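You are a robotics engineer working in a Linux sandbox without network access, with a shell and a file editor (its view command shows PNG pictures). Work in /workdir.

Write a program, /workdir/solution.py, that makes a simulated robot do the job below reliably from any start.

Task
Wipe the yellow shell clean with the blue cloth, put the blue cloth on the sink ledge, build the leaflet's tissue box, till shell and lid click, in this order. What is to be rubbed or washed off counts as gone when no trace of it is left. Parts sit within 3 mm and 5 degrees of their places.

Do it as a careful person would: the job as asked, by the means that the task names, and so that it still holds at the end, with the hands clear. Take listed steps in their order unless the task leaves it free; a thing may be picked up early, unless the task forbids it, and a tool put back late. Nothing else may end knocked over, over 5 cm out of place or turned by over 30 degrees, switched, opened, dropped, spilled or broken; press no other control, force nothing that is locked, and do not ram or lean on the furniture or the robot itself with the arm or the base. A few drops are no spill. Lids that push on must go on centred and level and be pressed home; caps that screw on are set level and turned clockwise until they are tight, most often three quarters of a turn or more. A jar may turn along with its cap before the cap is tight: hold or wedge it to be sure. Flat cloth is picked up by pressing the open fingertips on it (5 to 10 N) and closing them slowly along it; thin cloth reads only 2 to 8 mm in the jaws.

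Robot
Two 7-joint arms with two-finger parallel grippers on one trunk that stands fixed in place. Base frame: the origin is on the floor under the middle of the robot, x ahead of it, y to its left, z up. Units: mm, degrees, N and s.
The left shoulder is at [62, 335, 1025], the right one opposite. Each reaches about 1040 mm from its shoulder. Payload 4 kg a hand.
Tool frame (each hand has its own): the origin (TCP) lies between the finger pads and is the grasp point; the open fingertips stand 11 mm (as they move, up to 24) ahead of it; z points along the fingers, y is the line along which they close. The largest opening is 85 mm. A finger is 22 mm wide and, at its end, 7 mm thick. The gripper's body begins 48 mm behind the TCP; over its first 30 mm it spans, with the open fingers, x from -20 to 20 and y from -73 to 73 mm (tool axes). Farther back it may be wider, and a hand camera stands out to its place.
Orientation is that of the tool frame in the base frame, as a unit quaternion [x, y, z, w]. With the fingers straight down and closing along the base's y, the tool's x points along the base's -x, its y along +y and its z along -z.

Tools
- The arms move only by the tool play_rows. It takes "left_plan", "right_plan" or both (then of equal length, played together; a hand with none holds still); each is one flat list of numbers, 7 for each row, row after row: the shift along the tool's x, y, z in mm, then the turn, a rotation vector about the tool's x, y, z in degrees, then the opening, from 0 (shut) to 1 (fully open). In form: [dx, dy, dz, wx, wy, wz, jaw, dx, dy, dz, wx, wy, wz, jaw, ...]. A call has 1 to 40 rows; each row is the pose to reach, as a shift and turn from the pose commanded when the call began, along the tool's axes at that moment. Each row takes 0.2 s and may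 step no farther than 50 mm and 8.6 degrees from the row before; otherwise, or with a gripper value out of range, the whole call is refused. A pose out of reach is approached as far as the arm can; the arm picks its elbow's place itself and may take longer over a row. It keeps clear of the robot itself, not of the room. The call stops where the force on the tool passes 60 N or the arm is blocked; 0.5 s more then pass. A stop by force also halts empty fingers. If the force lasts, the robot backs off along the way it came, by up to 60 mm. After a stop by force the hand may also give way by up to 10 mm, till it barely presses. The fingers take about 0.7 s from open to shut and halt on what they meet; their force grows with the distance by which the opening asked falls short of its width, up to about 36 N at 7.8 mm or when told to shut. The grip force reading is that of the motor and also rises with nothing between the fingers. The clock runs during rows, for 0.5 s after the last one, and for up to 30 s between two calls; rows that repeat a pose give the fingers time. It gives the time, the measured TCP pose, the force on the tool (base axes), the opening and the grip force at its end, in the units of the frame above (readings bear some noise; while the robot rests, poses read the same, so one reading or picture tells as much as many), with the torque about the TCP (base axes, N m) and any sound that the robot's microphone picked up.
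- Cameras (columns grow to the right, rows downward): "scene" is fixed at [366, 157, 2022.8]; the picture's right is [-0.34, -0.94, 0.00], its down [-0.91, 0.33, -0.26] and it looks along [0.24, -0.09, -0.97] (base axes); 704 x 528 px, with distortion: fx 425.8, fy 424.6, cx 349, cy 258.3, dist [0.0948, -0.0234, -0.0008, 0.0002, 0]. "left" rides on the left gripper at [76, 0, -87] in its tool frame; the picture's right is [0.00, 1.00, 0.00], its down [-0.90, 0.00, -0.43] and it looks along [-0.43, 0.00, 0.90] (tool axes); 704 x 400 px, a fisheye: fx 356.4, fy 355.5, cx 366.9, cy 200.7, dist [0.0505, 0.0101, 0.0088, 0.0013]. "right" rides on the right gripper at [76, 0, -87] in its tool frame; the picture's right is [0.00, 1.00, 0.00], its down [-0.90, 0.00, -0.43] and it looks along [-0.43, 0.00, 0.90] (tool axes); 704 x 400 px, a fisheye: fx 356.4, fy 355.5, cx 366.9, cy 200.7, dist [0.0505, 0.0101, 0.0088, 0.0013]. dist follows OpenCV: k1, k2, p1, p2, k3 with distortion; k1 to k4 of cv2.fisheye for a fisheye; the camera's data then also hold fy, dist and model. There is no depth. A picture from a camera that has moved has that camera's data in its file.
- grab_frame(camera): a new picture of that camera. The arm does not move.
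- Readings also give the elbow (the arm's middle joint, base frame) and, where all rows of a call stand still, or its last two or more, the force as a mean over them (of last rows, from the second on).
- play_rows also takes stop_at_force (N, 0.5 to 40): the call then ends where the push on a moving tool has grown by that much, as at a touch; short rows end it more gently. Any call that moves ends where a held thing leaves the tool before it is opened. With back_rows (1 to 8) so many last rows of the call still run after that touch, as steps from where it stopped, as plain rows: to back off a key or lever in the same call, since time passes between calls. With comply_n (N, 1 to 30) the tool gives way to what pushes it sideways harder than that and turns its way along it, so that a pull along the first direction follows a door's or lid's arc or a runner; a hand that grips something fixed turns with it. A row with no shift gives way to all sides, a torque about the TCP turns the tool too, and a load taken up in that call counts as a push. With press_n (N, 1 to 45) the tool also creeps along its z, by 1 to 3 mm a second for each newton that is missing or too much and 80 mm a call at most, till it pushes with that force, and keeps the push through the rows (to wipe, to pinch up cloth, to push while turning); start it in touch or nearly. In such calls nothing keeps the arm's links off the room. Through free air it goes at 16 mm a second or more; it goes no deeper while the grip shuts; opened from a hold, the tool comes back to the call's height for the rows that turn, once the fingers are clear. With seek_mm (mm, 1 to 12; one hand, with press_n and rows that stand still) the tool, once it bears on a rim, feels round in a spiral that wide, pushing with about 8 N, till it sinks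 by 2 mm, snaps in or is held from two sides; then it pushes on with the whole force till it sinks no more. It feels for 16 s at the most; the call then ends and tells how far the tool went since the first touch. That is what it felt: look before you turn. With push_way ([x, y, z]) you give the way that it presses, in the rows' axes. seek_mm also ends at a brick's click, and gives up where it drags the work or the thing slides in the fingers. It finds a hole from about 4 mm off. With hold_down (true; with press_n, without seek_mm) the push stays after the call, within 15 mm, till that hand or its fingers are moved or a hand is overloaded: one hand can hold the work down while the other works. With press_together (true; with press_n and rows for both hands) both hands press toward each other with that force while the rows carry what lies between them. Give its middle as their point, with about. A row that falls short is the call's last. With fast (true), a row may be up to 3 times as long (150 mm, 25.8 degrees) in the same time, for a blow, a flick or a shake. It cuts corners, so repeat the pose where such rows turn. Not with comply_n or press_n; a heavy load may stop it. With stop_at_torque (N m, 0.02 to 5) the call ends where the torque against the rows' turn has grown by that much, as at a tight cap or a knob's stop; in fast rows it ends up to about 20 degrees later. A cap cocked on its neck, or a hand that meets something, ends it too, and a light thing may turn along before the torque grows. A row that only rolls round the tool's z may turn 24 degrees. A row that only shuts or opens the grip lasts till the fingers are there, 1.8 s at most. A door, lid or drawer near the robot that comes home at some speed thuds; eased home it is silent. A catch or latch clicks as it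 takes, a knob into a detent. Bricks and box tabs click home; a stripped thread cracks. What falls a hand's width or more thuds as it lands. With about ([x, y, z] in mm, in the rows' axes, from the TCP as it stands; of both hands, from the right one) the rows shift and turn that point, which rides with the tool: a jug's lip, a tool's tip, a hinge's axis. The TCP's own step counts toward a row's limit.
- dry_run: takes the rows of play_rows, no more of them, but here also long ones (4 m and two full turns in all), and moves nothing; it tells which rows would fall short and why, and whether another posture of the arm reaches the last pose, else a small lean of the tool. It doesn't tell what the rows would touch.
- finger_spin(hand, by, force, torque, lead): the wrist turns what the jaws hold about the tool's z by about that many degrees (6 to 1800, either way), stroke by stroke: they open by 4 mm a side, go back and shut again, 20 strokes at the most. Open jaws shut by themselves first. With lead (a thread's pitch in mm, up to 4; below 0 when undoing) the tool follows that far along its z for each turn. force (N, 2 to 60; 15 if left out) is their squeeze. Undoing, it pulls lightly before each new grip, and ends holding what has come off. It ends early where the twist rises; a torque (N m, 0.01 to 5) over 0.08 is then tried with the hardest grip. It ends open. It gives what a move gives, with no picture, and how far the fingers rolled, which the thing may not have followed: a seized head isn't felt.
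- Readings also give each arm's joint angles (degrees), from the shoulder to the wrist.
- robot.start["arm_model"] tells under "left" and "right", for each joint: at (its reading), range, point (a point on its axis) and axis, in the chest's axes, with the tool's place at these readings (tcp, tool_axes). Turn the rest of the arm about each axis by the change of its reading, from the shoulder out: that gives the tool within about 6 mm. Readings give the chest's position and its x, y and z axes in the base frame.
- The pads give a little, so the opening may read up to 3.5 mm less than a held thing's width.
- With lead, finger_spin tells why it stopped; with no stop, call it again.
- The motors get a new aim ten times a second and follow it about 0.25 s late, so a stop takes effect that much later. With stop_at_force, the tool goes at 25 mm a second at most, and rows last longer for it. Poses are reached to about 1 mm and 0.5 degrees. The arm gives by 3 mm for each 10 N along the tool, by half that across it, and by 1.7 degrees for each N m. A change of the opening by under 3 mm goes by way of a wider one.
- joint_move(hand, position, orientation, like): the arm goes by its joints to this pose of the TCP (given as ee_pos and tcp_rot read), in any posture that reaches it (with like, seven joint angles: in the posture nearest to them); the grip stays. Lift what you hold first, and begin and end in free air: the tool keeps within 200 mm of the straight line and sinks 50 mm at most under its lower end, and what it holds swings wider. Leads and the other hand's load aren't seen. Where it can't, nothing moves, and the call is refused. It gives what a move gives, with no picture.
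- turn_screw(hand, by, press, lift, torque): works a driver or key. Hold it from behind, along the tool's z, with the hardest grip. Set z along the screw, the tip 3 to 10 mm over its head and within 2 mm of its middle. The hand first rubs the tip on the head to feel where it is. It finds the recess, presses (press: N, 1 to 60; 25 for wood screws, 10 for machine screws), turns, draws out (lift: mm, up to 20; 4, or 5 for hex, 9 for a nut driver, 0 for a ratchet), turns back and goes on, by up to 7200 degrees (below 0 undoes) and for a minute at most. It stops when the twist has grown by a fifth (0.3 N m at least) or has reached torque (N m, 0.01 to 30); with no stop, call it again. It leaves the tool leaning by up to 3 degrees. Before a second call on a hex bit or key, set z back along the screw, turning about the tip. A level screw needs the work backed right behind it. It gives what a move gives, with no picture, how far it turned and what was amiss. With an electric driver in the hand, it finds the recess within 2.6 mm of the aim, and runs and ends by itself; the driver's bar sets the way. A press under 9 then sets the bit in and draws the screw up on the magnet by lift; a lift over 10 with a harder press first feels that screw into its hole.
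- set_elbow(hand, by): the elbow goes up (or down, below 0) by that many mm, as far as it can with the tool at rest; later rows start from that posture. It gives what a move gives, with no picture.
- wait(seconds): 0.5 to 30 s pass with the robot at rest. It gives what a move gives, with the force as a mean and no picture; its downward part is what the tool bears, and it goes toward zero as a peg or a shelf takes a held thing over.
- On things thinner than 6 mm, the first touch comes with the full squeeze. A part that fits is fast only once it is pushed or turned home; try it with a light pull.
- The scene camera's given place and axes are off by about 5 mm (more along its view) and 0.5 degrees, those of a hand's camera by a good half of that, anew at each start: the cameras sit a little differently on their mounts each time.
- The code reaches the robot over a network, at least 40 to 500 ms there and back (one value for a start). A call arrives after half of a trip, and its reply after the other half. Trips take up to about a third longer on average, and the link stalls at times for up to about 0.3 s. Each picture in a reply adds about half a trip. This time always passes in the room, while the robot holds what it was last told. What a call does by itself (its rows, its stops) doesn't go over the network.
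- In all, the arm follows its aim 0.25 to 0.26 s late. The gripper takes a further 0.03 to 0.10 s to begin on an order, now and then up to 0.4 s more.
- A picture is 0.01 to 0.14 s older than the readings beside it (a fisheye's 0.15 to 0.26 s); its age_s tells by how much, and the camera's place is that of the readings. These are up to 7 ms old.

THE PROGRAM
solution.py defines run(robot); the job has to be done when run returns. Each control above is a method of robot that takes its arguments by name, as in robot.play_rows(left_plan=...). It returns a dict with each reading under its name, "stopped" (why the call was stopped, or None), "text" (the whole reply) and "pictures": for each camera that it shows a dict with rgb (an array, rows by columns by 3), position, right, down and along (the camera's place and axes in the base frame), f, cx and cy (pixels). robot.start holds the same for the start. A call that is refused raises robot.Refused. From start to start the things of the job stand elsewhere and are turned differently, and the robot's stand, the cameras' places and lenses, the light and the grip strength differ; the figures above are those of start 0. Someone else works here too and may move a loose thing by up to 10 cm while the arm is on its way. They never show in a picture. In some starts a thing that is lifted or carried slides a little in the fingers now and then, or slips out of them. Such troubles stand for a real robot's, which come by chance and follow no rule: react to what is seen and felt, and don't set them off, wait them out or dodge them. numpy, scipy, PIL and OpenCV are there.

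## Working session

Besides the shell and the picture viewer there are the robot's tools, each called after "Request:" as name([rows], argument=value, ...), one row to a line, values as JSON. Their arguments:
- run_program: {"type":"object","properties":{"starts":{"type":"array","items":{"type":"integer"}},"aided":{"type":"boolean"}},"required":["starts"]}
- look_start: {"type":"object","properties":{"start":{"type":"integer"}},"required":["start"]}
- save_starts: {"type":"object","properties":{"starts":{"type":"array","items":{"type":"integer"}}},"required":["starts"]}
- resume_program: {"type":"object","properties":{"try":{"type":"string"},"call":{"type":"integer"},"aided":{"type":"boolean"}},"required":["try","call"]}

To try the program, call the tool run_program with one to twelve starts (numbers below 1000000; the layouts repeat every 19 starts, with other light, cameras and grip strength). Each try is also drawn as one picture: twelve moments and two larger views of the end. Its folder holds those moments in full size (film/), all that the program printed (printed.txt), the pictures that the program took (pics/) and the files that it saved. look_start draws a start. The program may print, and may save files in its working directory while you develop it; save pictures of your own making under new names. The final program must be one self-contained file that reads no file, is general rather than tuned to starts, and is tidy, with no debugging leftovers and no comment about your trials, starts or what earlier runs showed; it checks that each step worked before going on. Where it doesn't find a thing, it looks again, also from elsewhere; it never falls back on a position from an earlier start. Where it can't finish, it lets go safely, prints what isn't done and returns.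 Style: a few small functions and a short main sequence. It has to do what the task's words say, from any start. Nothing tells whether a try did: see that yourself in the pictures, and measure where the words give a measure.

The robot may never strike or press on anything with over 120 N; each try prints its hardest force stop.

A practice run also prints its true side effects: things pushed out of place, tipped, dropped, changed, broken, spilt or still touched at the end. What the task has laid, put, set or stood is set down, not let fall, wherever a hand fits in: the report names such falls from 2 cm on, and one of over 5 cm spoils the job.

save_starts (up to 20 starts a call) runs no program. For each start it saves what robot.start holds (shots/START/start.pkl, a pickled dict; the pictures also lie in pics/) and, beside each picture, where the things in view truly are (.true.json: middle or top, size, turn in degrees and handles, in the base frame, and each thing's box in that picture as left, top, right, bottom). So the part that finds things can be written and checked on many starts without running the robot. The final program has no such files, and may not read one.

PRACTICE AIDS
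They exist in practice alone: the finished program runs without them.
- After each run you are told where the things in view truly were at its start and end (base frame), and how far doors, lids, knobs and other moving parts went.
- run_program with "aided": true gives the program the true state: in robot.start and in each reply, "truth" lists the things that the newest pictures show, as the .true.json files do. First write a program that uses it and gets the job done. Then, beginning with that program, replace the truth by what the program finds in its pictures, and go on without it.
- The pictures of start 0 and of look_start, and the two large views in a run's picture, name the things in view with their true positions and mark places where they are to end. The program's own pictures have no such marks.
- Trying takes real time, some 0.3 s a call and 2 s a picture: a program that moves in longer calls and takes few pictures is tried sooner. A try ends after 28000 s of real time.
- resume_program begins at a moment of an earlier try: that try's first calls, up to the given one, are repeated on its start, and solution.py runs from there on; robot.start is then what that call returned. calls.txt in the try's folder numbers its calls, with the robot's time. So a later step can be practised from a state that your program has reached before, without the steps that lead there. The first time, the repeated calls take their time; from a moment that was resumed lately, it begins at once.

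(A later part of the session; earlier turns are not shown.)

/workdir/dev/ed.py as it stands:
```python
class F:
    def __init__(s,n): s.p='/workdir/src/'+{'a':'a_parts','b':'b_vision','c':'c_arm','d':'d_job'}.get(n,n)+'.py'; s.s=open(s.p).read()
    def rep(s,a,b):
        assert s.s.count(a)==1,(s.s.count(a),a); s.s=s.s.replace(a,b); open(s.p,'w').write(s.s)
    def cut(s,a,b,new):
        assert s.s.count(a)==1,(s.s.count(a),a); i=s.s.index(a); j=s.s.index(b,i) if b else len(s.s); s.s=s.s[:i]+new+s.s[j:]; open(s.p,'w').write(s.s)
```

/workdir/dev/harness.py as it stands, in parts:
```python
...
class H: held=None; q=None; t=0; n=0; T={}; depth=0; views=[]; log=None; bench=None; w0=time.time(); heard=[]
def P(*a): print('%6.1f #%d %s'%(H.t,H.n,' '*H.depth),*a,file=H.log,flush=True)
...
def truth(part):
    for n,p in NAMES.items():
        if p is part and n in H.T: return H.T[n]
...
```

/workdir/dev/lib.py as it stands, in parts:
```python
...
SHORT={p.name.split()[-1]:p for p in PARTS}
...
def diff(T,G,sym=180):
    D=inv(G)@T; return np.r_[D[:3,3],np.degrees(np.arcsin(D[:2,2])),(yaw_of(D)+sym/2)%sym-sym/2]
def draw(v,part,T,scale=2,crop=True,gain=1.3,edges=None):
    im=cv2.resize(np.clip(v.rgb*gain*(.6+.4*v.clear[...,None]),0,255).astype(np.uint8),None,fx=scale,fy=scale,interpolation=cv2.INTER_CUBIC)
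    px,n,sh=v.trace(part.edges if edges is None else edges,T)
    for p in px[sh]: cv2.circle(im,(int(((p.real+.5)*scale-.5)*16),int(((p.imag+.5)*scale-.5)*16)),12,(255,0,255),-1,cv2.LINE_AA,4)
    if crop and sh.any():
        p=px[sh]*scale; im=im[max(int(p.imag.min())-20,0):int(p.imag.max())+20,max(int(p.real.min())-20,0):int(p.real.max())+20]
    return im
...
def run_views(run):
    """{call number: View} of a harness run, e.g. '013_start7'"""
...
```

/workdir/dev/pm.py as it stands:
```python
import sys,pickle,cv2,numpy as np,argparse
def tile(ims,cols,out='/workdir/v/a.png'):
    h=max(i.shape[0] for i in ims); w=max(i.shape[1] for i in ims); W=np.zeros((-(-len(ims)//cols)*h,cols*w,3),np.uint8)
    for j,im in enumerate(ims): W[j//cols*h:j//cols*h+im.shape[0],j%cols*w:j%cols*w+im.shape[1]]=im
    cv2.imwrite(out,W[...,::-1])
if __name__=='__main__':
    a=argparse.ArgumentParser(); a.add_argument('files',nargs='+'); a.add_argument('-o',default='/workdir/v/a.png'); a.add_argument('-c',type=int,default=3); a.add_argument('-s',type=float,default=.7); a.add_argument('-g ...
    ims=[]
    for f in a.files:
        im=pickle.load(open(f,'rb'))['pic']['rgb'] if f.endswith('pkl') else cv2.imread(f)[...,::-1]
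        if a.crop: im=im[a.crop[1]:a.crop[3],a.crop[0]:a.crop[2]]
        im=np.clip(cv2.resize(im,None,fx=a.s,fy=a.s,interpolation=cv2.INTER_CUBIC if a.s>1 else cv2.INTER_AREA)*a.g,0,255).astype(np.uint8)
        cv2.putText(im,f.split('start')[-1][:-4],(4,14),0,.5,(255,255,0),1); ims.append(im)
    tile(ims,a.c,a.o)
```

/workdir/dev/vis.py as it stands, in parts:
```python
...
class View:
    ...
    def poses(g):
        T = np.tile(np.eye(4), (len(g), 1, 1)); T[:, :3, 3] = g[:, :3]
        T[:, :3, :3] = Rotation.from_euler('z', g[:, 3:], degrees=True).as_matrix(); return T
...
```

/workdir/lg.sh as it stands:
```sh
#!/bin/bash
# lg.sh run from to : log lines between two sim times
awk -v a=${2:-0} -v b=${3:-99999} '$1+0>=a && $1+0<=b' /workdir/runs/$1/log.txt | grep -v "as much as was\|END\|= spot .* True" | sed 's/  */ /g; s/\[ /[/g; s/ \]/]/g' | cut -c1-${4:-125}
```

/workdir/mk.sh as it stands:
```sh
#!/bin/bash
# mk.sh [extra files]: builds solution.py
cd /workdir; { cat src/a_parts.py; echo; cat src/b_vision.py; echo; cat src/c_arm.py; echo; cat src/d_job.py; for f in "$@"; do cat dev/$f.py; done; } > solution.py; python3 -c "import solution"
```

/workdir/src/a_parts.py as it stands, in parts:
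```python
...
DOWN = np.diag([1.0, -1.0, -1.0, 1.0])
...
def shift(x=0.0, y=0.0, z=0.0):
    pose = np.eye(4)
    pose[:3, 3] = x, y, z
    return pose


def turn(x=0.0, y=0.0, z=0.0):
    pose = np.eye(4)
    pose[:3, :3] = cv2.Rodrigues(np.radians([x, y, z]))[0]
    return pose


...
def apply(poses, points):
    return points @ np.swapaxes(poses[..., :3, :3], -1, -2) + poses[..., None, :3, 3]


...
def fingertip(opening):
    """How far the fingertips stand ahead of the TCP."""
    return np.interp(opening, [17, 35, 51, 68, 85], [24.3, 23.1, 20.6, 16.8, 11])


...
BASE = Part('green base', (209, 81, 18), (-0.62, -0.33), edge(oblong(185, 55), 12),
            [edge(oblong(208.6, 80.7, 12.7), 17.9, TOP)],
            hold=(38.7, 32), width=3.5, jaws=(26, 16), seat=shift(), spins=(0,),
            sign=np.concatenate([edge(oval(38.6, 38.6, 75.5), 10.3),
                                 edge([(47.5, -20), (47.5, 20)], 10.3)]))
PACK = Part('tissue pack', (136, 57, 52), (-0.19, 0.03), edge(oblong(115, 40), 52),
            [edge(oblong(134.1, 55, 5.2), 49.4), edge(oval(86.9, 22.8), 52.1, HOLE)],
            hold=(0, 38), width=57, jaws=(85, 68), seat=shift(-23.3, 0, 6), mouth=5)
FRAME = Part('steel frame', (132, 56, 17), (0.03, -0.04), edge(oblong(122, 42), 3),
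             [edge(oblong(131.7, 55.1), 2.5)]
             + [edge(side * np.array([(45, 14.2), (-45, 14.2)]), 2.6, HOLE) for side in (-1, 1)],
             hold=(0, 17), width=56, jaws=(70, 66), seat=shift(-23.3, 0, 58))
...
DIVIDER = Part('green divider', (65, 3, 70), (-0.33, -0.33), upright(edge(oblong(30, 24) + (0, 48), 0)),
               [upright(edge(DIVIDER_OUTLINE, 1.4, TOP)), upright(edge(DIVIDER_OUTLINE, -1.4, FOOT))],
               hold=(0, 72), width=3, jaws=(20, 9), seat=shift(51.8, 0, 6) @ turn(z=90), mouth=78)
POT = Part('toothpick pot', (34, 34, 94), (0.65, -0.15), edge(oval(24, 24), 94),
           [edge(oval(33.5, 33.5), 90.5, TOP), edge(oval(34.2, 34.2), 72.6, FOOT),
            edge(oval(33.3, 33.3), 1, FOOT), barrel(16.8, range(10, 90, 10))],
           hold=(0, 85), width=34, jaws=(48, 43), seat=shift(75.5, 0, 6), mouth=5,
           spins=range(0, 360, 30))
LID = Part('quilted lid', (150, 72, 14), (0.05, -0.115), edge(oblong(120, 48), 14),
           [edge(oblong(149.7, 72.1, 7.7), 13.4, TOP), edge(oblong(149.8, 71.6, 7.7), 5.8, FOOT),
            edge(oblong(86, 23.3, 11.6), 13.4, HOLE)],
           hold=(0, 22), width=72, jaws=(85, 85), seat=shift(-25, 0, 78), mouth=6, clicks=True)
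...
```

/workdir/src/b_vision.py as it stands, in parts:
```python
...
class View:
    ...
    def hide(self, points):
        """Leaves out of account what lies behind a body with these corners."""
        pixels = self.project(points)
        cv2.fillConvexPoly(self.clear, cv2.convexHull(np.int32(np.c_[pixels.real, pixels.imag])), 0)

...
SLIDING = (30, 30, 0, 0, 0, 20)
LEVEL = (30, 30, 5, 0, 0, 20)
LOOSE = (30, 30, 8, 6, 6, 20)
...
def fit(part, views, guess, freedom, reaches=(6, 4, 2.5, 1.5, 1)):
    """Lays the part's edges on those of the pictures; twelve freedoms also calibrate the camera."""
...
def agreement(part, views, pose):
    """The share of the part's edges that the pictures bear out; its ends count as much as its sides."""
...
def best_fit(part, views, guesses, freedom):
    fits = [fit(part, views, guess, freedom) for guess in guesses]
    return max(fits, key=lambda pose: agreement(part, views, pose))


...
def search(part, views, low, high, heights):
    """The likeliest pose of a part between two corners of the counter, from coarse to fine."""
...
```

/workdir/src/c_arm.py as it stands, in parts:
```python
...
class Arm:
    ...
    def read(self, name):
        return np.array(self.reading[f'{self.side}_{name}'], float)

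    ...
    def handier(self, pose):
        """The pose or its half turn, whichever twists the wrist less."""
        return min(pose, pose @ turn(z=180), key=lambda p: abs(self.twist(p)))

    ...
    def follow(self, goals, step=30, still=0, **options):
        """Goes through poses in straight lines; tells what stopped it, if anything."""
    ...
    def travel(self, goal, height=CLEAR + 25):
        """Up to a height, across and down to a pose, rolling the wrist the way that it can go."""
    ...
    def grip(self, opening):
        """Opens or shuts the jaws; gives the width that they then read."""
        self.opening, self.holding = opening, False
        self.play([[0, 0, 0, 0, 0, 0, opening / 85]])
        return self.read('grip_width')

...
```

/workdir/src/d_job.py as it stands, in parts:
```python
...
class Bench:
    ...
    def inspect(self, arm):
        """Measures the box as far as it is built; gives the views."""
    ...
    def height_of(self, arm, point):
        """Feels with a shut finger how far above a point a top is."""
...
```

View /workdir/v/a.png

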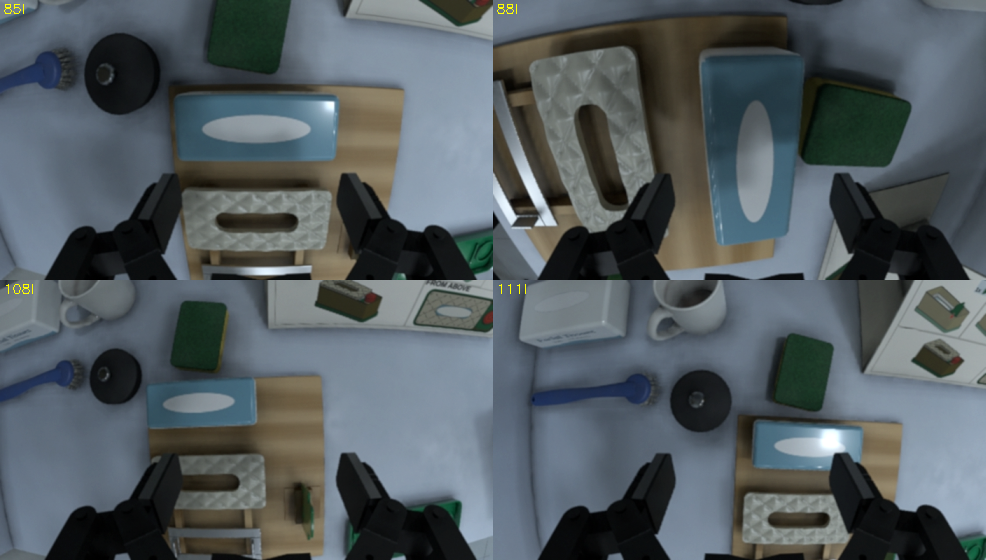

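```bash
cd /workdir && for s in 20 23; do echo == $s; ./lg.sh 015_start$s 80 | grep -v "= inspect.*ag 0.[89]" | awk '/fit_in frame/{f=1} /fit_in shell/{f=0} f' | head -40; done; grep -H "SLID\|slipped" runs/015*/log.txt | sed 's/  */ /g' | cut -c10-150
```

```text
== 20
 230.1 #127 fit_in frame
 247.3 #139 = locate frame err [0.2 0.2 0.3] yaw 0.0 tilt 0.0/0 ag [0.91, 0.81]
 261.3 #149 = grasp L w 56.1 lean 0
 270.7 #153 = in_hand err [0. -0.4 1.3] yaw -0.3 tilt 0.5/0 change [0.1 -0. -1.3] ag 0.83
 278.4 #158 = feel touch (547,49,928|-105) short 7.5 F [0.4 0.4 -0.1]
 278.4 #158 = insert True true off seat [0.5 0.1 3.5] yaw 0 tilt 1
 299.6 #176 = seated False ag 0.79 true off seat [0.2 1.1 0.] yaw 0 tilt 0
 299.6 #176 !! Setback fit_in it is not in its place
 299.6 #176 let_go
 299.6 #176 find frame (547,49,908|-105)
 307.9 #182 fit_in frame
 331.1 #195 = locate frame err [0. -0. 0.7] yaw -0.3 tilt 0.0/0 ag [0.93, 0.83]
 353.4 #211 = grasp R w 55.8 lean 0
 357.6 #215 = in_hand err [0.4 -0.8 1.1] yaw -0.6 tilt 0.1/1 change [0.6 0.3 -0.1] ag 0.78
 364.3 #219 = feel touch (548,49,928|75) short 6.5 F [0.2 -1. 1.1]
 364.3 #219 = insert True true off seat [0.2 1.1 1.5] yaw 0 tilt 1
 381.3 #234 = seated False ag 0.67 true off seat [0.5 0.1 0.] yaw 0 tilt 0
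 381.3 #234 !! Setback fit_in it is not in its place
 381.3 #234 let_go
 381.3 #234 find frame (548,49,908|-105)
 394.6 #241 fit_in frame
 418.1 #254 = locate frame err [0. -0.4 0.8] yaw 0.0 tilt 0.0/0 ag [0.88, 0.82]
 431.9 #264 = grasp R w 55.9 lean 0
 436.1 #268 = in_hand err [0.1 0.1 1.5] yaw -0.6 tilt 0.2/0 change [0.6 0.3 -0.6] ag 0.8
 441.3 #271 = feel touch (547,49,927|75) short 5.3 F [0.3 0.4 0.1]
 441.3 #271 = insert True true off seat [0.5 0.1 0.] yaw 0 tilt 0
 453.8 #283 = seated True ag 0.72 true off seat [0.2 1.1 0.] yaw 0 tilt 0
== 23
 236.8 #124 fit_in frame
 257.3 #136 = locate frame err [-0.8 -0.4 0.8] yaw 0.0 tilt 0.0/0 ag [0.92, 0.81]
 269.4 #144 = grasp L w 55.9 lean 0
 279.1 #148 = in_hand err [0.2 -0.3 1.9] yaw 0.1 tilt 0.7/0 change [-0.9 -0.3 -0.5] ag 0.82
 287.5 #153 = feel touch (590,-60,927|-105) short 5.5 F [1. -0.9 0.6]
 287.5 #153 = insert True true off seat [-1.4 -0.4 1.5] yaw 0 tilt 1
 308.9 #170 = seated False ag 0.5 true off seat [-0.5 -0.2 0.] yaw 0 tilt 0
 308.9 #170 !! Setback fit_in it is not in its place
 308.9 #170 let_go
 308.9 #170 find frame (591,-58,908|75)
 322.0 #177 fit_in frame
 341.2 #189 = locate frame err [-0.5 0.3 1.1] yaw -0.5 tilt 0.0/0 ag [0.84, 0.71]
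 365.2 #205 = grasp R w 56.1 lean 0
 369.7 #209 = in_hand err [-0.3 0.3 1.4] yaw -0.0 tilt 0.1/0 change [0.4 0.2 0.1] ag 0.75
 382.6 #217 = feel touch (591,-59,927|75) short 5.0 F [0.2 -0.3 1.]
 382.6 #217 = insert True true off seat [0.5 0.1 0.] yaw 0 tilt 0
 398.4 #230 = seated True ag 0.63 true off seat [-0.5 -0.2 0.] yaw 0 tilt 0
start20/log.txt: 487.1 #305 ~SLID shell [0.1 0.8 4.1] tilt 0 tcp (541,27,1031|75) w 71.9
start20/log.txt: 621.9 #391 ~SLID pot [ 2.6 55.4 126.3] tilt 2 tcp (616,-244,1062|8) w 0.0
start20/log.txt: 621.9 #391 !! Setback insert it slipped out of the fingers
start21/log.txt: 145.6 #70 ~SLID pack [-0.4 0.5 13.6] tilt 5 tcp (685,46,1015|-75) w 57.5
start23/log.txt: 137.2 #63 ~SLID base [0. 0.3 6. ] tilt 4 tcp (562,-27,1010|-105) w 3.9
start23/log.txt: 141.4 #65 ~SLID base [ 0.7 -0.2 -2.7] tilt 0 tcp (560,-26,886|-105) w 3.9
start23/log.txt: 210.3 #103 ~SLID pack [ 0.5 -0.1 5.9] tilt 2 tcp (591,-60,904|-105) w 56.9
start23/log.txt: 515.5 #298 ~SLID divider [-0.2 0.4 5.4] tilt 0 tcp (611,13,1046|-15) w 2.8
start28/log.txt: 727.6 #382 ~SLID pot [-4.6 -0.4 -1. ] tilt 17 tcp (486,122,1062|-30) w 35.8
start28/log.txt: 734.9 #386 ~SLID pot [2.9 0.2 1.2] tilt 9 tcp (488,122,950|-30) w 35.8
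start28/log.txt: 798.0 #421 ~SLID pot [-4.6 0.5 -0.5] tilt 20 tcp (493,138,1062|-30) w 36.5
start28/log.txt: 806.4 #425 ~SLID pot [ 4.8 -0.4 0.5] tilt 6 tcp (496,138,958|-30) w 36.1
start28/log.txt: 910.7 #486 ~SLID pot [-4.5 -0.4 0.1] tilt 16 tcp (505,152,1062|-30) w 36.0
start28/log.txt: 919.0 #490 ~SLID pot [ 3.7 -0.5 1. ] tilt 7 tcp (512,150,960|-30) w 36.0
start28/log.txt:1006.8 #541 ~SLID pot [-4.5 0.6 -0.6] tilt 18 tcp (516,166,1062|-29) w 35.8
start28/log.txt:1015.0 #545 ~SLID pot [3. 0.1 0.4] tilt 7 tcp (521,164,958|-29) w 35.8
start29/log.txt: 194.0 #85 ~SLID shell [ 0.2 -0.8 2.4] tilt 6 tcp (737,-248,1031|15) w 72.1
start30/log.txt: 226.2 #121 ~SLID frame [ 6.7 -113.9 126.3] tilt 0 tcp (506,152,993|21) w 0.0
start30/log.txt: 226.2 #121 !! Setback insert it slipped out of the fingers
start30/log.txt: 458.7 #266 ~SLID divider [-0.9 0.4 17.6] tilt 1 tcp (467,364,960|0) w 2.6
start30/log.txt: 591.4 #343 ~SLID pot [ 10. 101.2 155.7] tilt 90 tcp (564,-8,1061|-40) w 0.0
start30/log.txt: 591.4 #343 !! Setback insert it slipped out of the fingers
```

```bash
cd /workdir/dev && cat > u6.py <<'E'
from lib import *
import re
ims=[]
for run in sorted(os.listdir('../runs')):
    if run[:3] not in('013','014','015'): continue
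    L=open('../runs/'+run+'/log.txt').read().splitlines(); cur=None; V=None
    for l in L:
        m=re.search(r'fit_in (\w+)$',l)
        if m: cur=m[1]
        m=re.search(r'#(\d+) += seated (\w+)',l)
        if m and cur==sys.argv[1]:
            V=V or run_views(run); n=int(m[1]); ns=sorted(k for k in V if k<=n)[-2:]; vs=[V[k] for k in ns]; p=SHORT[cur]
            box=vs[-1].truth[BASE]; seat=box@p.seat
            pose=fit(p,vs,seat,LOOSE); lv=fit(p,vs,seat,LEVEL); sl=fit(p,vs,seat,SLIDING); T=vs[-1].truth[p]
            print(run,n,m[2],'true',diff(T,seat)[[0,1,2,5]].round(1),'loose',diff(pose,seat).round(1),'%.2f'%agreement(p,vs,pose),'slide',diff(sl,seat)[[0,1,5]].round(1),'%.2f'%agreement(p,vs,sl))
            if m[2]=='False': ims+=[draw(v,p,pose) for v in vs]
tile(ims[:8],4)
E
python3 u6.py frame
```

```text
014_start12 274 True true [-0.7  0.8  0.   0. ] loose [-0.8  0.4  0.3  0.1 -0.1  0.3] 0.91 slide [-0.7  0.4  0.3] 0.90
014_start9 529 True true [ 0.2 -1.1  0.   0. ] loose [-0.  -1.3  1.2  0.5 -0.6  0.1] 0.91 slide [ 0.3 -1.3  0.1] 0.84
015_start20 176 False true [0.2 1.1 0.  0. ] loose [-0.2  1.4  1.  -0.  -1.3 -0. ] 0.80 slide [-0.5  1.4 -0.2] 0.81
015_start20 234 False true [0.5 0.1 0.  0. ] loose [ 0.6  0.6  0.8  0.6 -0.1  0.1] 0.84 slide [0.7 0.5 0.1] 0.83
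015_start20 283 True true [0.2 1.1 0.  0. ] loose [ 0.6  0.6  0.1  0.3 -0.1  0.2] 0.83 slide [0.6 0.6 0.1] 0.82
015_start21 210 True true [0.8 0.9 0.  0. ] loose [-0.1  0.9  0.6 -0.1 -0.6 -0.4] 0.87 slide [-0.3  0.9 -0.4] 0.87
015_start22 172 True true [-0.5  0.2  0.   0. ] loose [ 0.6  0.2  0.6  0.2 -0.7 -0.1] 0.89 slide [ 0.7  0.2 -0. ] 0.90
015_start23 170 False true [-0.5 -0.2  0.   0. ] loose [-1.6 -0.3  2.3  0.2  0.7 -0.1] 0.84 slide [-0.1 -0.2 -0.1] 0.79
015_start23 230 True true [-0.5 -0.2  0.   0. ] loose [-0.3 -0.   1.3 -0.4  0.8 -0.6] 0.80 slide [-0.7  0.2 -0.5] 0.81
015_start24 196 True true [0.3 0.  0.  0. ] loose [ 0.3  0.2  0.5 -0.1 -0.4 -0.2] 0.78 slide [-0.1  0.2 -0.1] 0.76
015_start26 169 True true [-0.5  0.2  0.   0. ] loose [-2.3 -0.2  1.9 -1.1  0.1 -0.5] 0.83 slide [-0.1  0.1  0.1] 0.80
015_start27 145 True true [0.5 0.3 0.  0. ] loose [ 0.4  0.2  1.4 -0.2  0.8 -0.2] 0.79 slide [-0.1  0.1 -0.3] 0.79
015_start28 165 True true [-1.8 -0.6  0.   0. ] loose [-0.8 -0.5  1.1  0.3  2.3  0.1] 0.82 slide [-0.7 -0.4  0.2] 0.81
015_start29 204 True true [-0.  -0.7  0.   0. ] loose [ 0.  -0.   1.5  0.1  3.4  0.5] 0.73 slide [0.3 0.  0.5] 0.82
015_start30 194 True true [ 1.3 -0.5  0.   0. ] loose [ 2.1 -0.2  1.6 -0.8 -0.7  0.4] 0.81 slide [ 1.4 -0.1  0.3] 0.78
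015_start31 150 True true [0.2 0.  0.  0. ] loose [ 0.1 -0.3  2.1 -0.7 -0.3 -0.1] 0.86 slide [-0.6 -0.3 -0.2] 0.76
```

View /workdir/v/a.png

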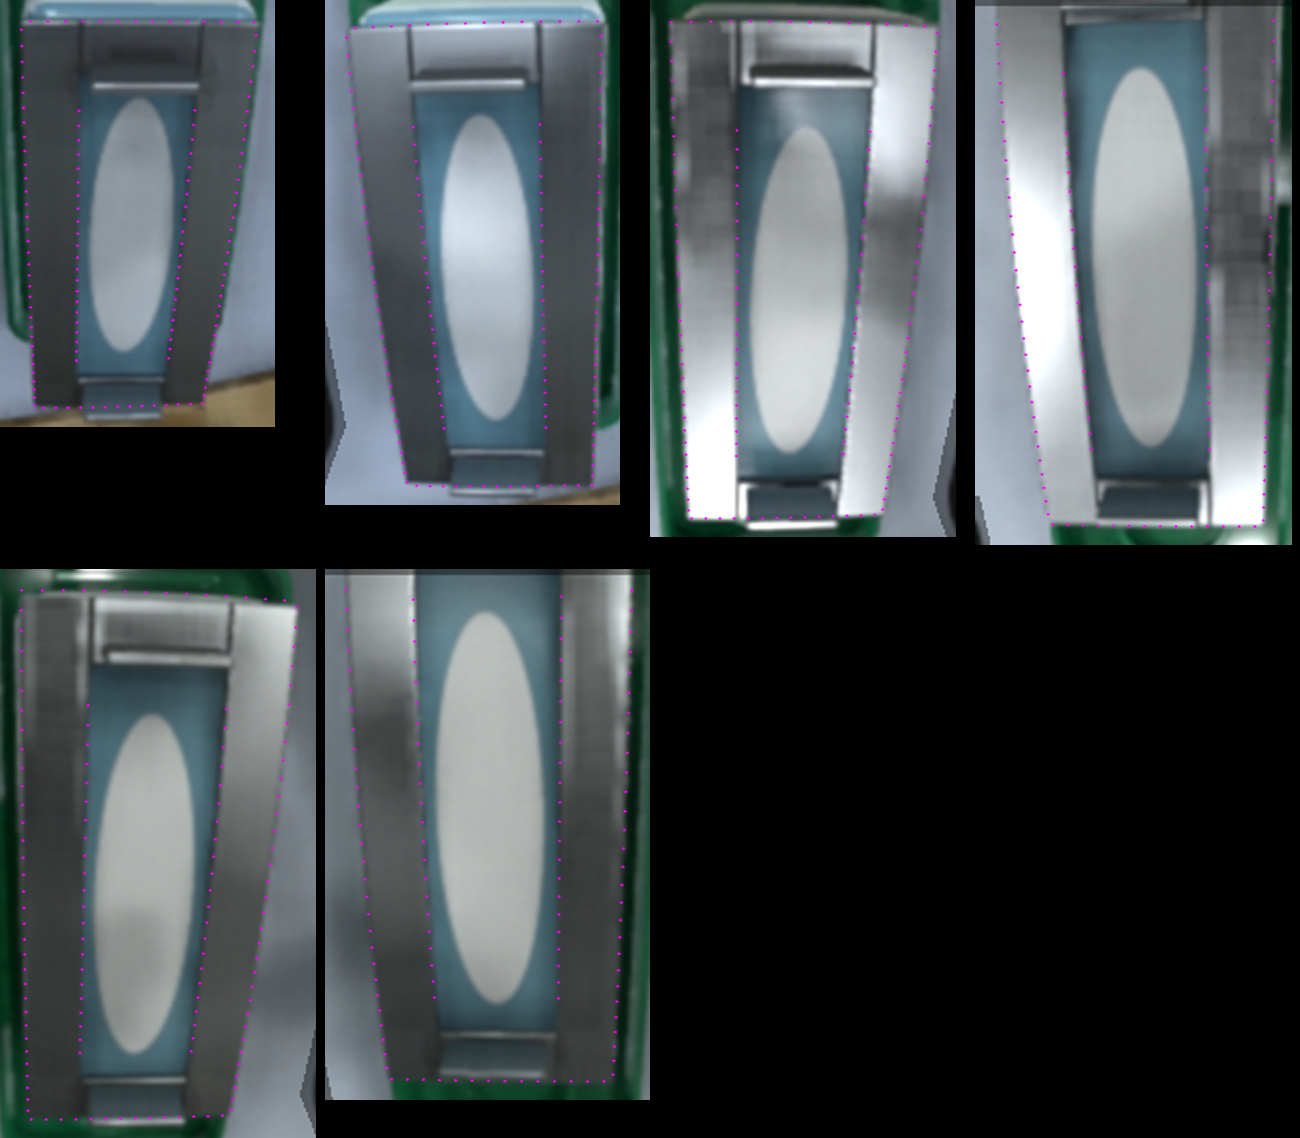

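```bash
cd /workdir/dev && python3 - <<'E'
from ed import F
a=F('a'); b=F('b'); c=F('c'); d=F('d'); h=F('../dev/harness')
a.rep("hold=(0, 85), width=34, jaws=(48, 43)","hold=(0, 90), width=34, jaws=(42, 39)")
a.rep("import cv2\n","import copy\n\nimport cv2\n")
a.rep("""    def project(self, points):""","""    def without(self, bodies):
        view = copy.copy(self)
        view.clear = self.clear.copy()
        for points in bodies:
            view.hide(points)
        return view

    def project(self, points):""") if "def project" in a.s else b.rep("""    def project(self, points):""","""    def without(self, bodies):
        view = copy.copy(self)
        view.clear = self.clear.copy()
        for points in bodies:
            view.hide(points)
        return view

    def project(self, points):""")
d.cut("""            for view in views:
                for part in self.built[""","""            if not found:""","""            cover = [apply(self.poses[part], part.body) for part in self.built
                     if part in ((PACK, FRAME) if anchor is BASE else (POT, LID))]
            bare = [view.without(cover) for view in views]
            pose = best_fit(anchor, bare, [guess @ shift(x) for x in range(-18, 19, 6)], SLIDING)
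            found = agreement(anchor, bare, pose) > 0.55
""")
d.rep("arm.grip(min(arm.read('grip_width') + 12, 85))","arm.grip(min(arm.read('grip_width') + 6, 85))")
d.rep("""        if abs(arm.grip(0) - (BASE.width if hold[1, 3] else part.width)) > 2.5:
""","""        askew = abs((inv(pose) @ goal)[2, 1])
        if not -2.5 < arm.grip(0) - (BASE.width if hold[1, 3] else part.width) < 2.5 + 40 * askew:
""")
d.rep("""        tip = arm.handier(point @ DOWN) @ shift(0, 3.5, -fingertip(0))
        arm.follow([shift(z=25) @ tip], 15)
""","""        tip = arm.handier(point @ DOWN) @ shift(z=-fingertip(0))
        arm.travel(shift(z=25) @ tip, 0)
""")
d.rep("""        if part is DIVIDER:
            return abs(self.height_of(arm, self.poses[part] @ shift(z=part.size[2]))) < 3
        views = self.inspect(arm)
        seat = self.poses[BASE] @ part.seat
""","""        views = self.inspect(arm)
        seat = self.poses[BASE] @ part.seat
        if part is DIVIDER:
            return abs(self.height_of(arm, seat @ turn(z=-90) @ shift(5, 0, part.size[2]))) < 3
""")
h.rep("""P('!!',type(e).__name__,name,e)""","""P('!!',type(e).__name__,name,e,'w',[float(a.read('grip_width')) for a in H.bench.arms])""")
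E
cd .. && ./mk.sh harness nowipe
```

```text
(no output)
```

Request:
run_program(starts=[21,22,24,25,27,28], aided=true)

```text
start 21: the program ran to its end; ended at 1069 s after 703 calls; force stops 0; side effects: none; picture: runs/016_start21/film.png
truly, at the start (base frame, mm): blue cloth middle [444.0, -503.0, 856.0], its own corners [[395.0, -390.0, 851.0], [397.0, -408.0, 860.0], [411.0, -393.0, 857.0], [409.0, -398.0, 855.0]], 27% lying open; yellow shell middle [493.0, -199.0, 889.0], turned 94.0 degrees; sink ledge top [437.0, -535.0, 850.0], turned -90.0 degrees; green box base middle [737.0, -251.0, 859.0], turned 64.0 degrees; slim tissue pack middle [535.0, 71.0, 876.0], turned 125.0 degrees; steel press frame middle [447.0, 333.0, 880.0], turned -90.0 degrees; green divider middle [502.0, 206.0, 894.0], turned -90.0 degrees; toothpick pot middle [594.0, -80.0, 897.0], turned -123.0 degrees; quilted lid middle [545.0, 333.0, 879.0], turned -90.0 degrees; pine parts board middle [547.0, 298.0, 861.0], turned -90.0 degrees
truly, at the end (base frame, mm): blue cloth middle [444.0, -503.0, 856.0], its own corners [[395.0, -390.0, 851.0], [397.0, -408.0, 860.0], [411.0, -393.0, 857.0], [409.0, -398.0, 855.0]], 27% lying open; yellow shell middle [520.0, 32.0, 895.0], turned -166.0 degrees; sink ledge top [437.0, -535.0, 850.0], turned -90.0 degrees; green box base middle [520.0, 32.0, 859.0], turned -166.0 degrees; slim tissue pack middle [545.0, 37.0, 882.0], turned -166.0 degrees; steel press frame middle [547.0, 37.0, 916.0], turned 14.0 degrees; green divider middle [470.0, 19.0, 891.0], turned -166.0 degrees; toothpick pot middle [447.0, 13.0, 903.0], turned -87.0 degrees; quilted lid middle [545.0, 38.0, 935.0], turned -166.0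 degrees; pine parts board middle [547.0, 298.0, 861.0], turned -90.0 degrees; sink plug middle [710.0, 530.0, 873.0], turned -90.0 degrees
truly, parts that move: towel dispenser cover turns from 0 (shut) to 80 (open) degrees: 0 at the start, 0 to 0 on the way, 0 at the end
toothpick pot: it is not in its place; trying again
toothpick pot: it is not in its place; trying again
toothpick pot: it is not in its place; trying again
toothpick pot: it is not in its place; trying again
toothpick pot: it is not in its place; trying again

start 22: the program ran to its end; ended at 674 s after 334 calls; force stops 0; side effects: none; picture: runs/016_start22/film.png
truly, at the start (base frame, mm): blue cloth middle [394.0, -453.0, 856.0], its own corners [[345.0, -340.0, 851.0], [347.0, -358.0, 860.0], [361.0, -343.0, 857.0], [359.0, -348.0, 855.0]], 27% lying open; yellow shell middle [405.0, -165.0, 889.0], turned -72.0 degrees; sink ledge top [387.0, -485.0, 850.0], turned -90.0 degrees; green box base middle [609.0, -106.0, 859.0], turned -6.0 degrees; slim tissue pack middle [614.0, 298.0, 884.0], turned 6.0 degrees; steel press frame middle [410.0, 440.0, 880.0], turned -90.0 degrees; green divider middle [465.0, 313.0, 894.0], turned -90.0 degrees; toothpick pot middle [618.0, -10.0, 897.0], turned -28.0 degrees; quilted lid middle [508.0, 440.0, 879.0], turned -90.0 degrees
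truly, at the end (base frame, mm): blue cloth middle [394.0, -453.0, 856.0], its own corners [[345.0, -340.0, 851.0], [347.0, -358.0, 860.0], [361.0, -343.0, 857.0], [359.0, -348.0, 855.0]], 27% lying open; yellow shell middle [473.0, 49.0, 895.0], turned 105.0 degrees; sink ledge top [387.0, -485.0, 850.0], turned -90.0 degrees; green box base middle [473.0, 49.0, 859.0], turned 105.0 degrees; slim tissue pack middle [479.0, 27.0, 882.0], turned -75.0 degrees; steel press frame middle [479.0, 26.0, 916.0], turned 105.0 degrees; green divider middle [460.0, 100.0, 891.0], turned -75.0 degrees; toothpick pot middle [453.0, 122.0, 903.0], turned 103.0 degrees; quilted lid middle [480.0, 25.0, 935.0], turned 105.0 degrees; pine parts board middle [510.0, 405.0, 861.0], turned -90.0 degrees; sponge middle [705.0, 445.0, 866.0]; sink plug middle [660.0, 580.0, 873.0], turned -90.0 degrees
truly, parts that move: towel dispenser cover turns from 0 (shut) to 80 (open) degrees: 0 at the start, 0 to 0 on the way, 0 at the end; soap pump slides from 0 (shut) to 14 (open) mm: -0 at the start, -0 to -0 on the way, -0 at the end; left top drawer slides from 0 (shut) to 400 (open) mm: 0 at the start, 0 to 0 on the way, 0 at the end

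start 24: the program ran to its end; ended at 615 s after 388 calls; force stops 0; side effects: none; picture: runs/016_start24/film.png
truly, at the start (base frame, mm): blue cloth middle [444.0, -453.0, 856.0], its own corners [[395.0, -340.0, 851.0], [397.0, -358.0, 860.0], [411.0, -343.0, 857.0], [409.0, -348.0, 855.0]], 27% lying open; yellow shell middle [505.0, -138.0, 889.0], turned -42.0 degrees; sink ledge top [437.0, -485.0, 850.0], turned -90.0 degrees; green box base middle [686.0, -136.0, 859.0], turned 90.0 degrees; slim tissue pack middle [582.0, 121.0, 876.0], turned 160.0 degrees; steel press frame middle [460.0, 440.0, 880.0], turned -90.0 degrees; green divider middle [515.0, 313.0, 894.0], turned -90.0 degrees; toothpick pot middle [557.0, 17.0, 897.0], turned -178.0 degrees; quilted lid middle [558.0, 440.0, 879.0], turned -90.0 degrees; pine parts board middle [560.0, 405.0, 861.0], turned -90.0 degrees; sink plug middle [710.0, 580.0, 873.0], turned -90.0 degrees; dish brush middle [715.0, 765.0, 870.0], turned -85.0 degrees; sponge middle [755.0, 445.0, 866.0]; mug middle [830.0, 605.0, 897.0], turned 140.0 degrees
truly, at the end (base frame, mm): blue cloth middle [444.0, -453.0, 856.0], its own corners [[395.0, -340.0, 851.0], [397.0, -358.0, 860.0], [411.0, -343.0, 857.0], [409.0, -348.0, 855.0]], 27% lying open; yellow shell middle [462.0, -83.0, 895.0], turned -90.0 degrees; sink ledge top [437.0, -485.0, 850.0], turned -90.0 degrees; green box base middle [462.0, -83.0, 859.0], turned -90.0 degrees; slim tissue pack middle [462.0, -59.0, 882.0], turned 90.0 degrees; steel press frame middle [462.0, -58.0, 916.0], turned 89.0 degrees; green divider middle [461.0, -135.0, 891.0], turned -90.0 degrees; toothpick pot middle [462.0, -159.0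, 903.0], turned 136.0 degrees; quilted lid middle [462.0, -58.0, 935.0], turned 90.0 degrees; pine parts board middle [560.0, 405.0, 861.0], turned -90.0 degrees
truly, parts that move: towel dispenser cover turns from 0 (shut) to 80 (open) degrees: 0 at the start, 0 to 0 on the way, 0 at the end; soap pump slides from 0 (shut) to 14 (open) mm: -0 at the start, -0 to -0 on the way, -0 at the end; left top drawer slides from 0 (shut) to 400 (open) mm: 0 at the start, 0 to 0 on the way, 0 at the end

start 25: the program ran to its end; ended at 616 s after 382 calls; force stops 0; side effects: none; picture: runs/016_start25/film.png
truly, at the start (base frame, mm): blue cloth middle [594.0, -553.0, 856.0], its own corners [[545.0, -440.0, 851.0], [547.0, -458.0, 860.0], [561.0, -443.0, 857.0], [559.0, -448.0, 855.0]], 27% lying open; yellow shell middle [671.0, -224.0, 889.0], turned -164.0 degrees; sink ledge top [587.0, -585.0, 850.0], turned -90.0 degrees; green box base middle [733.0, 55.0, 859.0], turned 162.0 degrees; slim tissue pack middle [810.0, 340.0, 884.0], turned -90.0 degrees; steel press frame middle [610.0, 340.0, 880.0], turned -90.0 degrees; green divider middle [665.0, 213.0, 894.0], turned -90.0 degrees; toothpick pot middle [665.0, -356.0, 897.0], turned -80.0 degrees; quilted lid middle [708.0, 340.0, 879.0], turned -90.0 degrees
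truly, at the end (base frame, mm): blue cloth middle [594.0, -553.0, 856.0], its own corners [[545.0, -440.0, 851.0], [547.0, -458.0, 860.0], [561.0, -443.0, 857.0], [559.0, -448.0, 855.0]], 27% lying open; yellow shell middle [597.0, 34.0, 895.0], turned -90.0 degrees; sink ledge top [587.0, -585.0, 850.0], turned -90.0 degrees; green box base middle [597.0, 34.0, 859.0], turned -90.0 degrees; slim tissue pack middle [597.0, 59.0, 882.0], turned 90.0 degrees; steel press frame middle [597.0, 59.0, 916.0], turned 90.0 degrees; green divider middle [598.0, -18.0, 891.0], turned -90.0 degrees; toothpick pot middle [598.0, -42.0, 903.0], turned 28.0 degrees; quilted lid middle [597.0, 59.0, 935.0], turned 91.0 degrees; pine parts board middle [710.0, 305.0, 861.0], turned -90.0 degrees
truly, parts that move: soap pump slides from 0 (shut) to 14 (open) mm: -0 at the start, -0 to -0 on the way, -0 at the end; left top drawer slides from 0 (shut) to 400 (open) mm: 0 at the start, 0 to 0 on the way, 0 at the end
green base: it is not where it was; trying again

start 27: the program ran to its end; ended at 708 s after 374 calls; force stops 0; side effects: none; picture: runs/016_start27/film.png
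truly, at the start (base frame, mm): blue cloth middle [444.0, -553.0, 856.0], its own corners [[395.0, -440.0, 851.0], [397.0, -458.0, 860.0], [411.0, -443.0, 857.0], [409.0, -448.0, 855.0]], 27% lying open; yellow shell middle [567.0, -326.0, 889.0], turned -106.0 degrees; sink ledge top [437.0, -585.0, 850.0], turned -90.0 degrees; green box base middle [570.0, -6.0, 859.0], turned 53.0 degrees; slim tissue pack middle [642.0, 332.0, 884.0], turned -91.0 degrees; steel press frame middle [442.0, 336.0, 880.0], turned -91.0 degrees; green divider middle [494.0, 208.0, 894.0], turned -91.0 degrees; toothpick pot middle [708.0, -316.0, 897.0], turned 48.0 degrees; quilted lid middle [540.0, 334.0, 879.0], turned -91.0 degrees; pine parts board middle [541.0, 299.0, 861.0], turned -91.0 degrees; tissue box leaflet middle [947.0, 114.0, 983.0], turned -83.0 degrees; sponge middle [755.0, 345.0, 866.0]
truly, at the end (base frame, mm): blue cloth middle [444.0, -553.0, 856.0], its own corners [[395.0, -440.0, 851.0], [397.0, -458.0, 860.0], [411.0, -443.0, 857.0], [409.0, -448.0, 855.0]], 27% lying open; yellow shell middle [570.0, -7.0, 895.0], turned 53.0 degrees; sink ledge top [437.0, -585.0, 850.0], turned -90.0 degrees; green box base middle [570.0, -7.0, 859.0], turned 53.0 degrees; slim tissue pack middle [556.0, -25.0, 882.0], turned -128.0 degrees; steel press frame middle [555.0, -27.0, 916.0], turned -127.0 degrees; green divider middle [601.0, 35.0, 891.0], turned -127.0 degrees; toothpick pot middle [616.0, 54.0, 903.0], turned 88.0 degrees; quilted lid middle [554.0, -26.0, 935.0], turned -127.0 degrees; pine parts board middle [541.0, 299.0, 861.0], turned -91.0 degrees; sink plug middle [710.0, 480.0, 873.0], turned -90.0 degrees
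truly, parts that move: towel dispenser cover turns from 0 (shut) to 80 (open) degrees: 0 at the start, 0 to 0 on the way, 0 at the end; soap pump slides from 0 (shut) to 14 (open) mm: -0 at the start, -0 to -0 on the way, -0 at the end

start 28: the program ran to its end; ended at 638 s after 321 calls; force stops 0; side effects: none; picture: runs/016_start28/film.png
truly, at the start (base frame, mm): blue cloth middle [394.0, -403.0, 856.0], its own corners [[345.0, -290.0, 851.0], [347.0, -308.0, 860.0], [361.0, -293.0, 857.0], [359.0, -298.0, 855.0]], 27% lying open; yellow shell middle [493.0, -109.0, 889.0], turned -75.0 degrees; sink ledge top [387.0, -435.0, 850.0], turned -90.0 degrees; green box base middle [511.0, 101.0, 859.0], turned -173.0 degrees; slim tissue pack middle [457.0, 253.0, 876.0], turned 76.0 degrees; steel press frame middle [410.0, 490.0, 880.0], turned -90.0 degrees; green divider middle [465.0, 363.0, 894.0], turned -90.0 degrees; toothpick pot middle [623.0, -160.0, 897.0], turned -17.0 degrees; quilted lid middle [508.0, 490.0, 879.0], turned -90.0 degrees
truly, at the end (base frame, mm): blue cloth middle [394.0, -403.0, 856.0], its own corners [[345.0, -290.0, 851.0], [347.0, -308.0, 860.0], [361.0, -293.0, 857.0], [359.0, -298.0, 855.0]], 27% lying open; yellow shell middle [579.0, 83.0, 895.0], turned -60.0 degrees; sink ledge top [387.0, -435.0, 850.0], turned -90.0 degrees; green box base middle [579.0, 83.0, 859.0], turned -60.0 degrees; slim tissue pack middle [568.0, 103.0, 882.0], turned -60.0 degrees; steel press frame middle [566.0, 104.0, 916.0], turned 120.0 degrees; green divider middle [606.0, 39.0, 891.0], turned -60.0 degrees; toothpick pot middle [617.0, 19.0, 903.0], turned 164.0 degrees; quilted lid middle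 [566.0, 105.0, 935.0], turned 120.0 degrees; pine parts board middle [510.0, 455.0, 861.0], turned -90.0 degrees; sponge middle [705.0, 495.0, 866.0]; sink plug middle [660.0, 630.0, 873.0], turned -90.0 degrees
truly, parts that move: soap pump slides from 0 (shut) to 14 (open) mm: -0 at the start, -0 to -0 on the way, -0 at the end
```

```bash
cd /workdir && for s in 21 22 24 25 27 28; do echo == $s; ./lg.sh 016_start$s 80 | grep -v "= inspect.*ag 0.[6789]" | awk '/fit_in lid/{f=1} f' | grep -v "fit_in\|wall\|let_go\|grasp"| cut -d' ' -f3-; done; grep -h "= seated" runs/016_start21/log.txt | sed 's/  */ /g'; grep -h "seated.*" runs/016_start2[24578]/log.txt | awk 'NR%4==0' | sed 's/  */ /g'
```

```text
== 21
= locate lid err [-0.2 -0.4 1.] yaw -0.1 tilt 0.0/0 ag [0.91, 0.89]
= in_hand err [0.8 0.2 0.8] yaw 0.2 tilt 0.2/0 change [0. 0.1 0.4] ag 0.78
= feel touch (543,38,954|14) short 5.5 F [-0.3 0.9 0.8]
= press 6 z 953.5 F [-1.2 2.3 6.4]
= press 10 z 953.2 F [-2.2 2. 8.7]
~ heard: snap
= press 13 z 952.2 F [-4. 3.9 14.2]
= insert True true off seat [-0.5 1.2 0.] yaw 0 tilt 0
== 22
#305 = locate lid err [0. 0.1 0.8] yaw -0.0 tilt 0.0/0 ag [0.89, 0.88]
#319 = in_hand err [0.3 -0.2 0.3] yaw 0.2 tilt 0.4/0 change [0.1 0.2 0.6] ag 0.79
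#324 = feel touch (480,24,952|-75) short 5.0 F [0.3 -0.1 1.2]
#325 = press 6 z 951.8 F [-0.4 0.1 5.2]
#326 = press 10 z 951.7 F [-0.2 1.9 8.4]
#327 = press 13 z 951.5 F [-1.7 1.8 12.2]
#328 ~ heard: snap
#328 = press 16 z 950.8 F [-2.3 2.5 15.9]
#330 = insert True true off seat [0. -0.5 0.] yaw 0 tilt 0
== 24
#357 = locate lid err [0.1 0.3 1.3] yaw -0.1 tilt 0.0/0 ag [0.91, 0.91]
#374 = in_hand err [0.1 0.5 0.9] yaw -0.5 tilt 0.4/0 change [-0. 0.3 0.4] ag 0.76
#379 = feel touch (462,-58,953|-90) short 5.4 F [-0.5 0.2 1.2]
#380 = press 6 z 952.8 F [-0.8 1.4 7.1]
#381 = press 10 z 952.7 F [-0.6 1.6 9.4]
#382 ~ heard: snap
#382 = press 13 z 951.8 F [-1.4 2.8 12.2]
#384 = insert True true off seat [0. 0. 0.] yaw 0 tilt 0
== 25
#348 = locate lid err [-0.1 -0.1 1.4] yaw 0.3 tilt 0.0/0 ag [0.91, 0.91]
#368 = in_hand err [-0.1 0.1 1.3] yaw -0.4 tilt 0.3/0 change [0.1 0.1 0.6] ag 0.81
#372 = feel touch (597,59,953|-90) short 5.5 F [0.1 -0.2 1.4]
#373 = press 6 z 952.9 F [-0.4 -0.7 6.5]
#374 = press 10 z 952.7 F [-1.5 0.9 9.9]
#375 ~ heard: snap
#375 = press 13 z 951.6 F [-0.9 1.4 11.6]
#378 = insert True true off seat [0. 0. 0.] yaw 1 tilt 0
== 27
#341 = locate lid err [-0.1 -0.6 0.3] yaw -0.3 tilt 0.0/0 ag [0.8, 0.85]
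#361 = in_hand err [-0.1 0.2 0.4] yaw -0.6 tilt 0.5/0 change [0.3 0. 0.2] ag 0.83
#365 = feel touch (554,-26,953|52) short 5.1 F [-0.2 -0.9 0.7]
#366 = press 6 z 952.2 F [-0.7 0.9 6.4]
#367 = press 10 z 951.8 F [-1.8 1.2 10.2]
#368 ~ heard: snap
#368 = press 13 z 950.9 F [-3.6 2.4 11.8]
#370 = insert True true off seat [0.2 1.3 0.] yaw 0 tilt 0
== 28
#290 = locate lid err [0.2 -0.2 0.6] yaw 0.0 tilt 0.0/0 ag [0.87, 0.84]
#304 = in_hand err [0.3 0.2 0.5] yaw -0.3 tilt 0.3/0 change [0.1 -0.2 0.1] ag 0.73
#312 = feel touch (566,105,952|-60) short 5.0 F [-0.3 0.4 0.7]
#313 = press 6 z 951.9 F [-0.3 1.8 4.4]
#314 = press 10 z 951.8 F [-0.8 1.7 9.2]
#315 ~ heard: snap
#315 = press 13 z 950.7 F [-2.7 2.6 12.1]
#317 = insert True true off seat [-0.6 -0.3 0.] yaw 0 tilt 0
 291.1 #162 = seated True ag 0.96 true off seat [-1.4 0.4 0. ] yaw 0 tilt 0
 363.6 #214 = seated True ag 0.7 true off seat [-0.5 0.2 0. ] yaw 0 tilt 0
 493.1 #291 = seated True ag 0.85 true off seat [ 0.6 -0.1 0. ] yaw -0 tilt 0
 558.2 #335 = seated False ag 0.72 true off seat [1.2 0.2 0. ] yaw 77 tilt 0
 633.5 #386 = seated False ag 0.75 true off seat [1.2 0.2 0. ] yaw 78 tilt 0
 773.2 #493 = seated False ag 0.69 true off seat [-1. -0.3 0. ] yaw 79 tilt 0
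 843.3 #543 = seated False ag 0.77 true off seat [-1. -0.3 0. ] yaw 79 tilt 0
 917.0 #595 = seated False ag 0.71 true off seat [1.2 0.2 0. ] yaw 79 tilt 0
 998.0 #654 = seated True ag 0.71 true off seat [0.9 0.5 0. ] yaw 79 tilt 0
 589.9 #292 = seated True ag 0.82 true off seat [-0.8 0.7 0. ] yaw -2 tilt 0
 550.2 #345 = seated True ag 0.82 true off seat [0.5 0. 0. ] yaw 46 tilt 0
 542.9 #335 = seated True ag 0.72 true off seat [0.5 1. 0. ] yaw -62 tilt 0
 629.3 #329 = seated True ag 0.78 true off seat [ 0.1 -0.6 0. ] yaw 35 tilt 0
 552.4 #277 = seated True ag 0.75 true off seat [-1.1 0.9 0. ] yaw 44 tilt 0
```

```bash
cd /workdir/dev && sed -i "s/not in('013','014','015')/not in sys.argv[2:]/" u6.py && python3 u6.py pot 016
```

```text
016_start21 335 False true [ 1.2  0.2  0.  77. ] loose [-3.5  1.   1.1  3.1 -0.8 -8.1] 0.72 slide [ 1.8 -0.1  1.7] 0.70
016_start21 386 False true [ 1.2  0.2  0.  78. ] loose [-4.1  1.2  1.4  3.5 -1.   4.4] 0.76 slide [ 1.7 -0.2  5.2] 0.70
016_start21 493 False true [-1.  -0.3  0.  79. ] loose [-2.2  2.1  0.2  1.6 -1.7  1.4] 0.68 slide [ 0.1 -0.3  2.6] 0.63
016_start21 543 False true [-1.  -0.3  0.  79. ] loose [-3.4  1.3  0.7  2.1 -1.1  6.9] 0.74 slide [ 0.  -0.4  7.9] 0.73
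016_start21 595 False true [ 1.2  0.2  0.  79. ] loose [-3.3  1.8  1.3  3.  -1.4 10.5] 0.70 slide [ 1.9 -0.1  3.6] 0.68
016_start21 654 True true [ 0.9  0.5  0.  79. ] loose [-4.3  0.7  1.   3.7 -0.1 12.8] 0.72 slide [1.4 0.5 5.5] 0.70
016_start22 292 True true [-0.8  0.7  0.  -2. ] loose [-0.8  0.9  2.5  0.4 -0.3  6. ] 0.80 slide [-0.6  0.2  9.2] 0.79
016_start24 345 True true [ 0.5  0.   0.  46. ] loose [ 0.5 -0.2  3.1 -0.1 -0.1 -9.3] 0.83 slide [  0.   -0.4 -27.1] 0.73
016_start25 335 True true [  0.5   1.    0.  -62. ] loose [-1.8  0.9 -0.   2.4  0.1 -1. ] 0.74 slide [1.4 1.1 3.7] 0.73
016_start27 329 True true [ 0.1 -0.6  0.  35. ] loose [  1.9  -2.    9.9  -0.8   0.8 -11.3] 0.61 slide [ 0.4 -0.8 -5.6] 0.78
016_start28 277 True true [-1.1  0.9  0.  44. ] loose [-1.4 -0.8 -0.6  1.3  1.2 14.9] 0.71 slide [ -0.2   0.6 -15.8] 0.73
```

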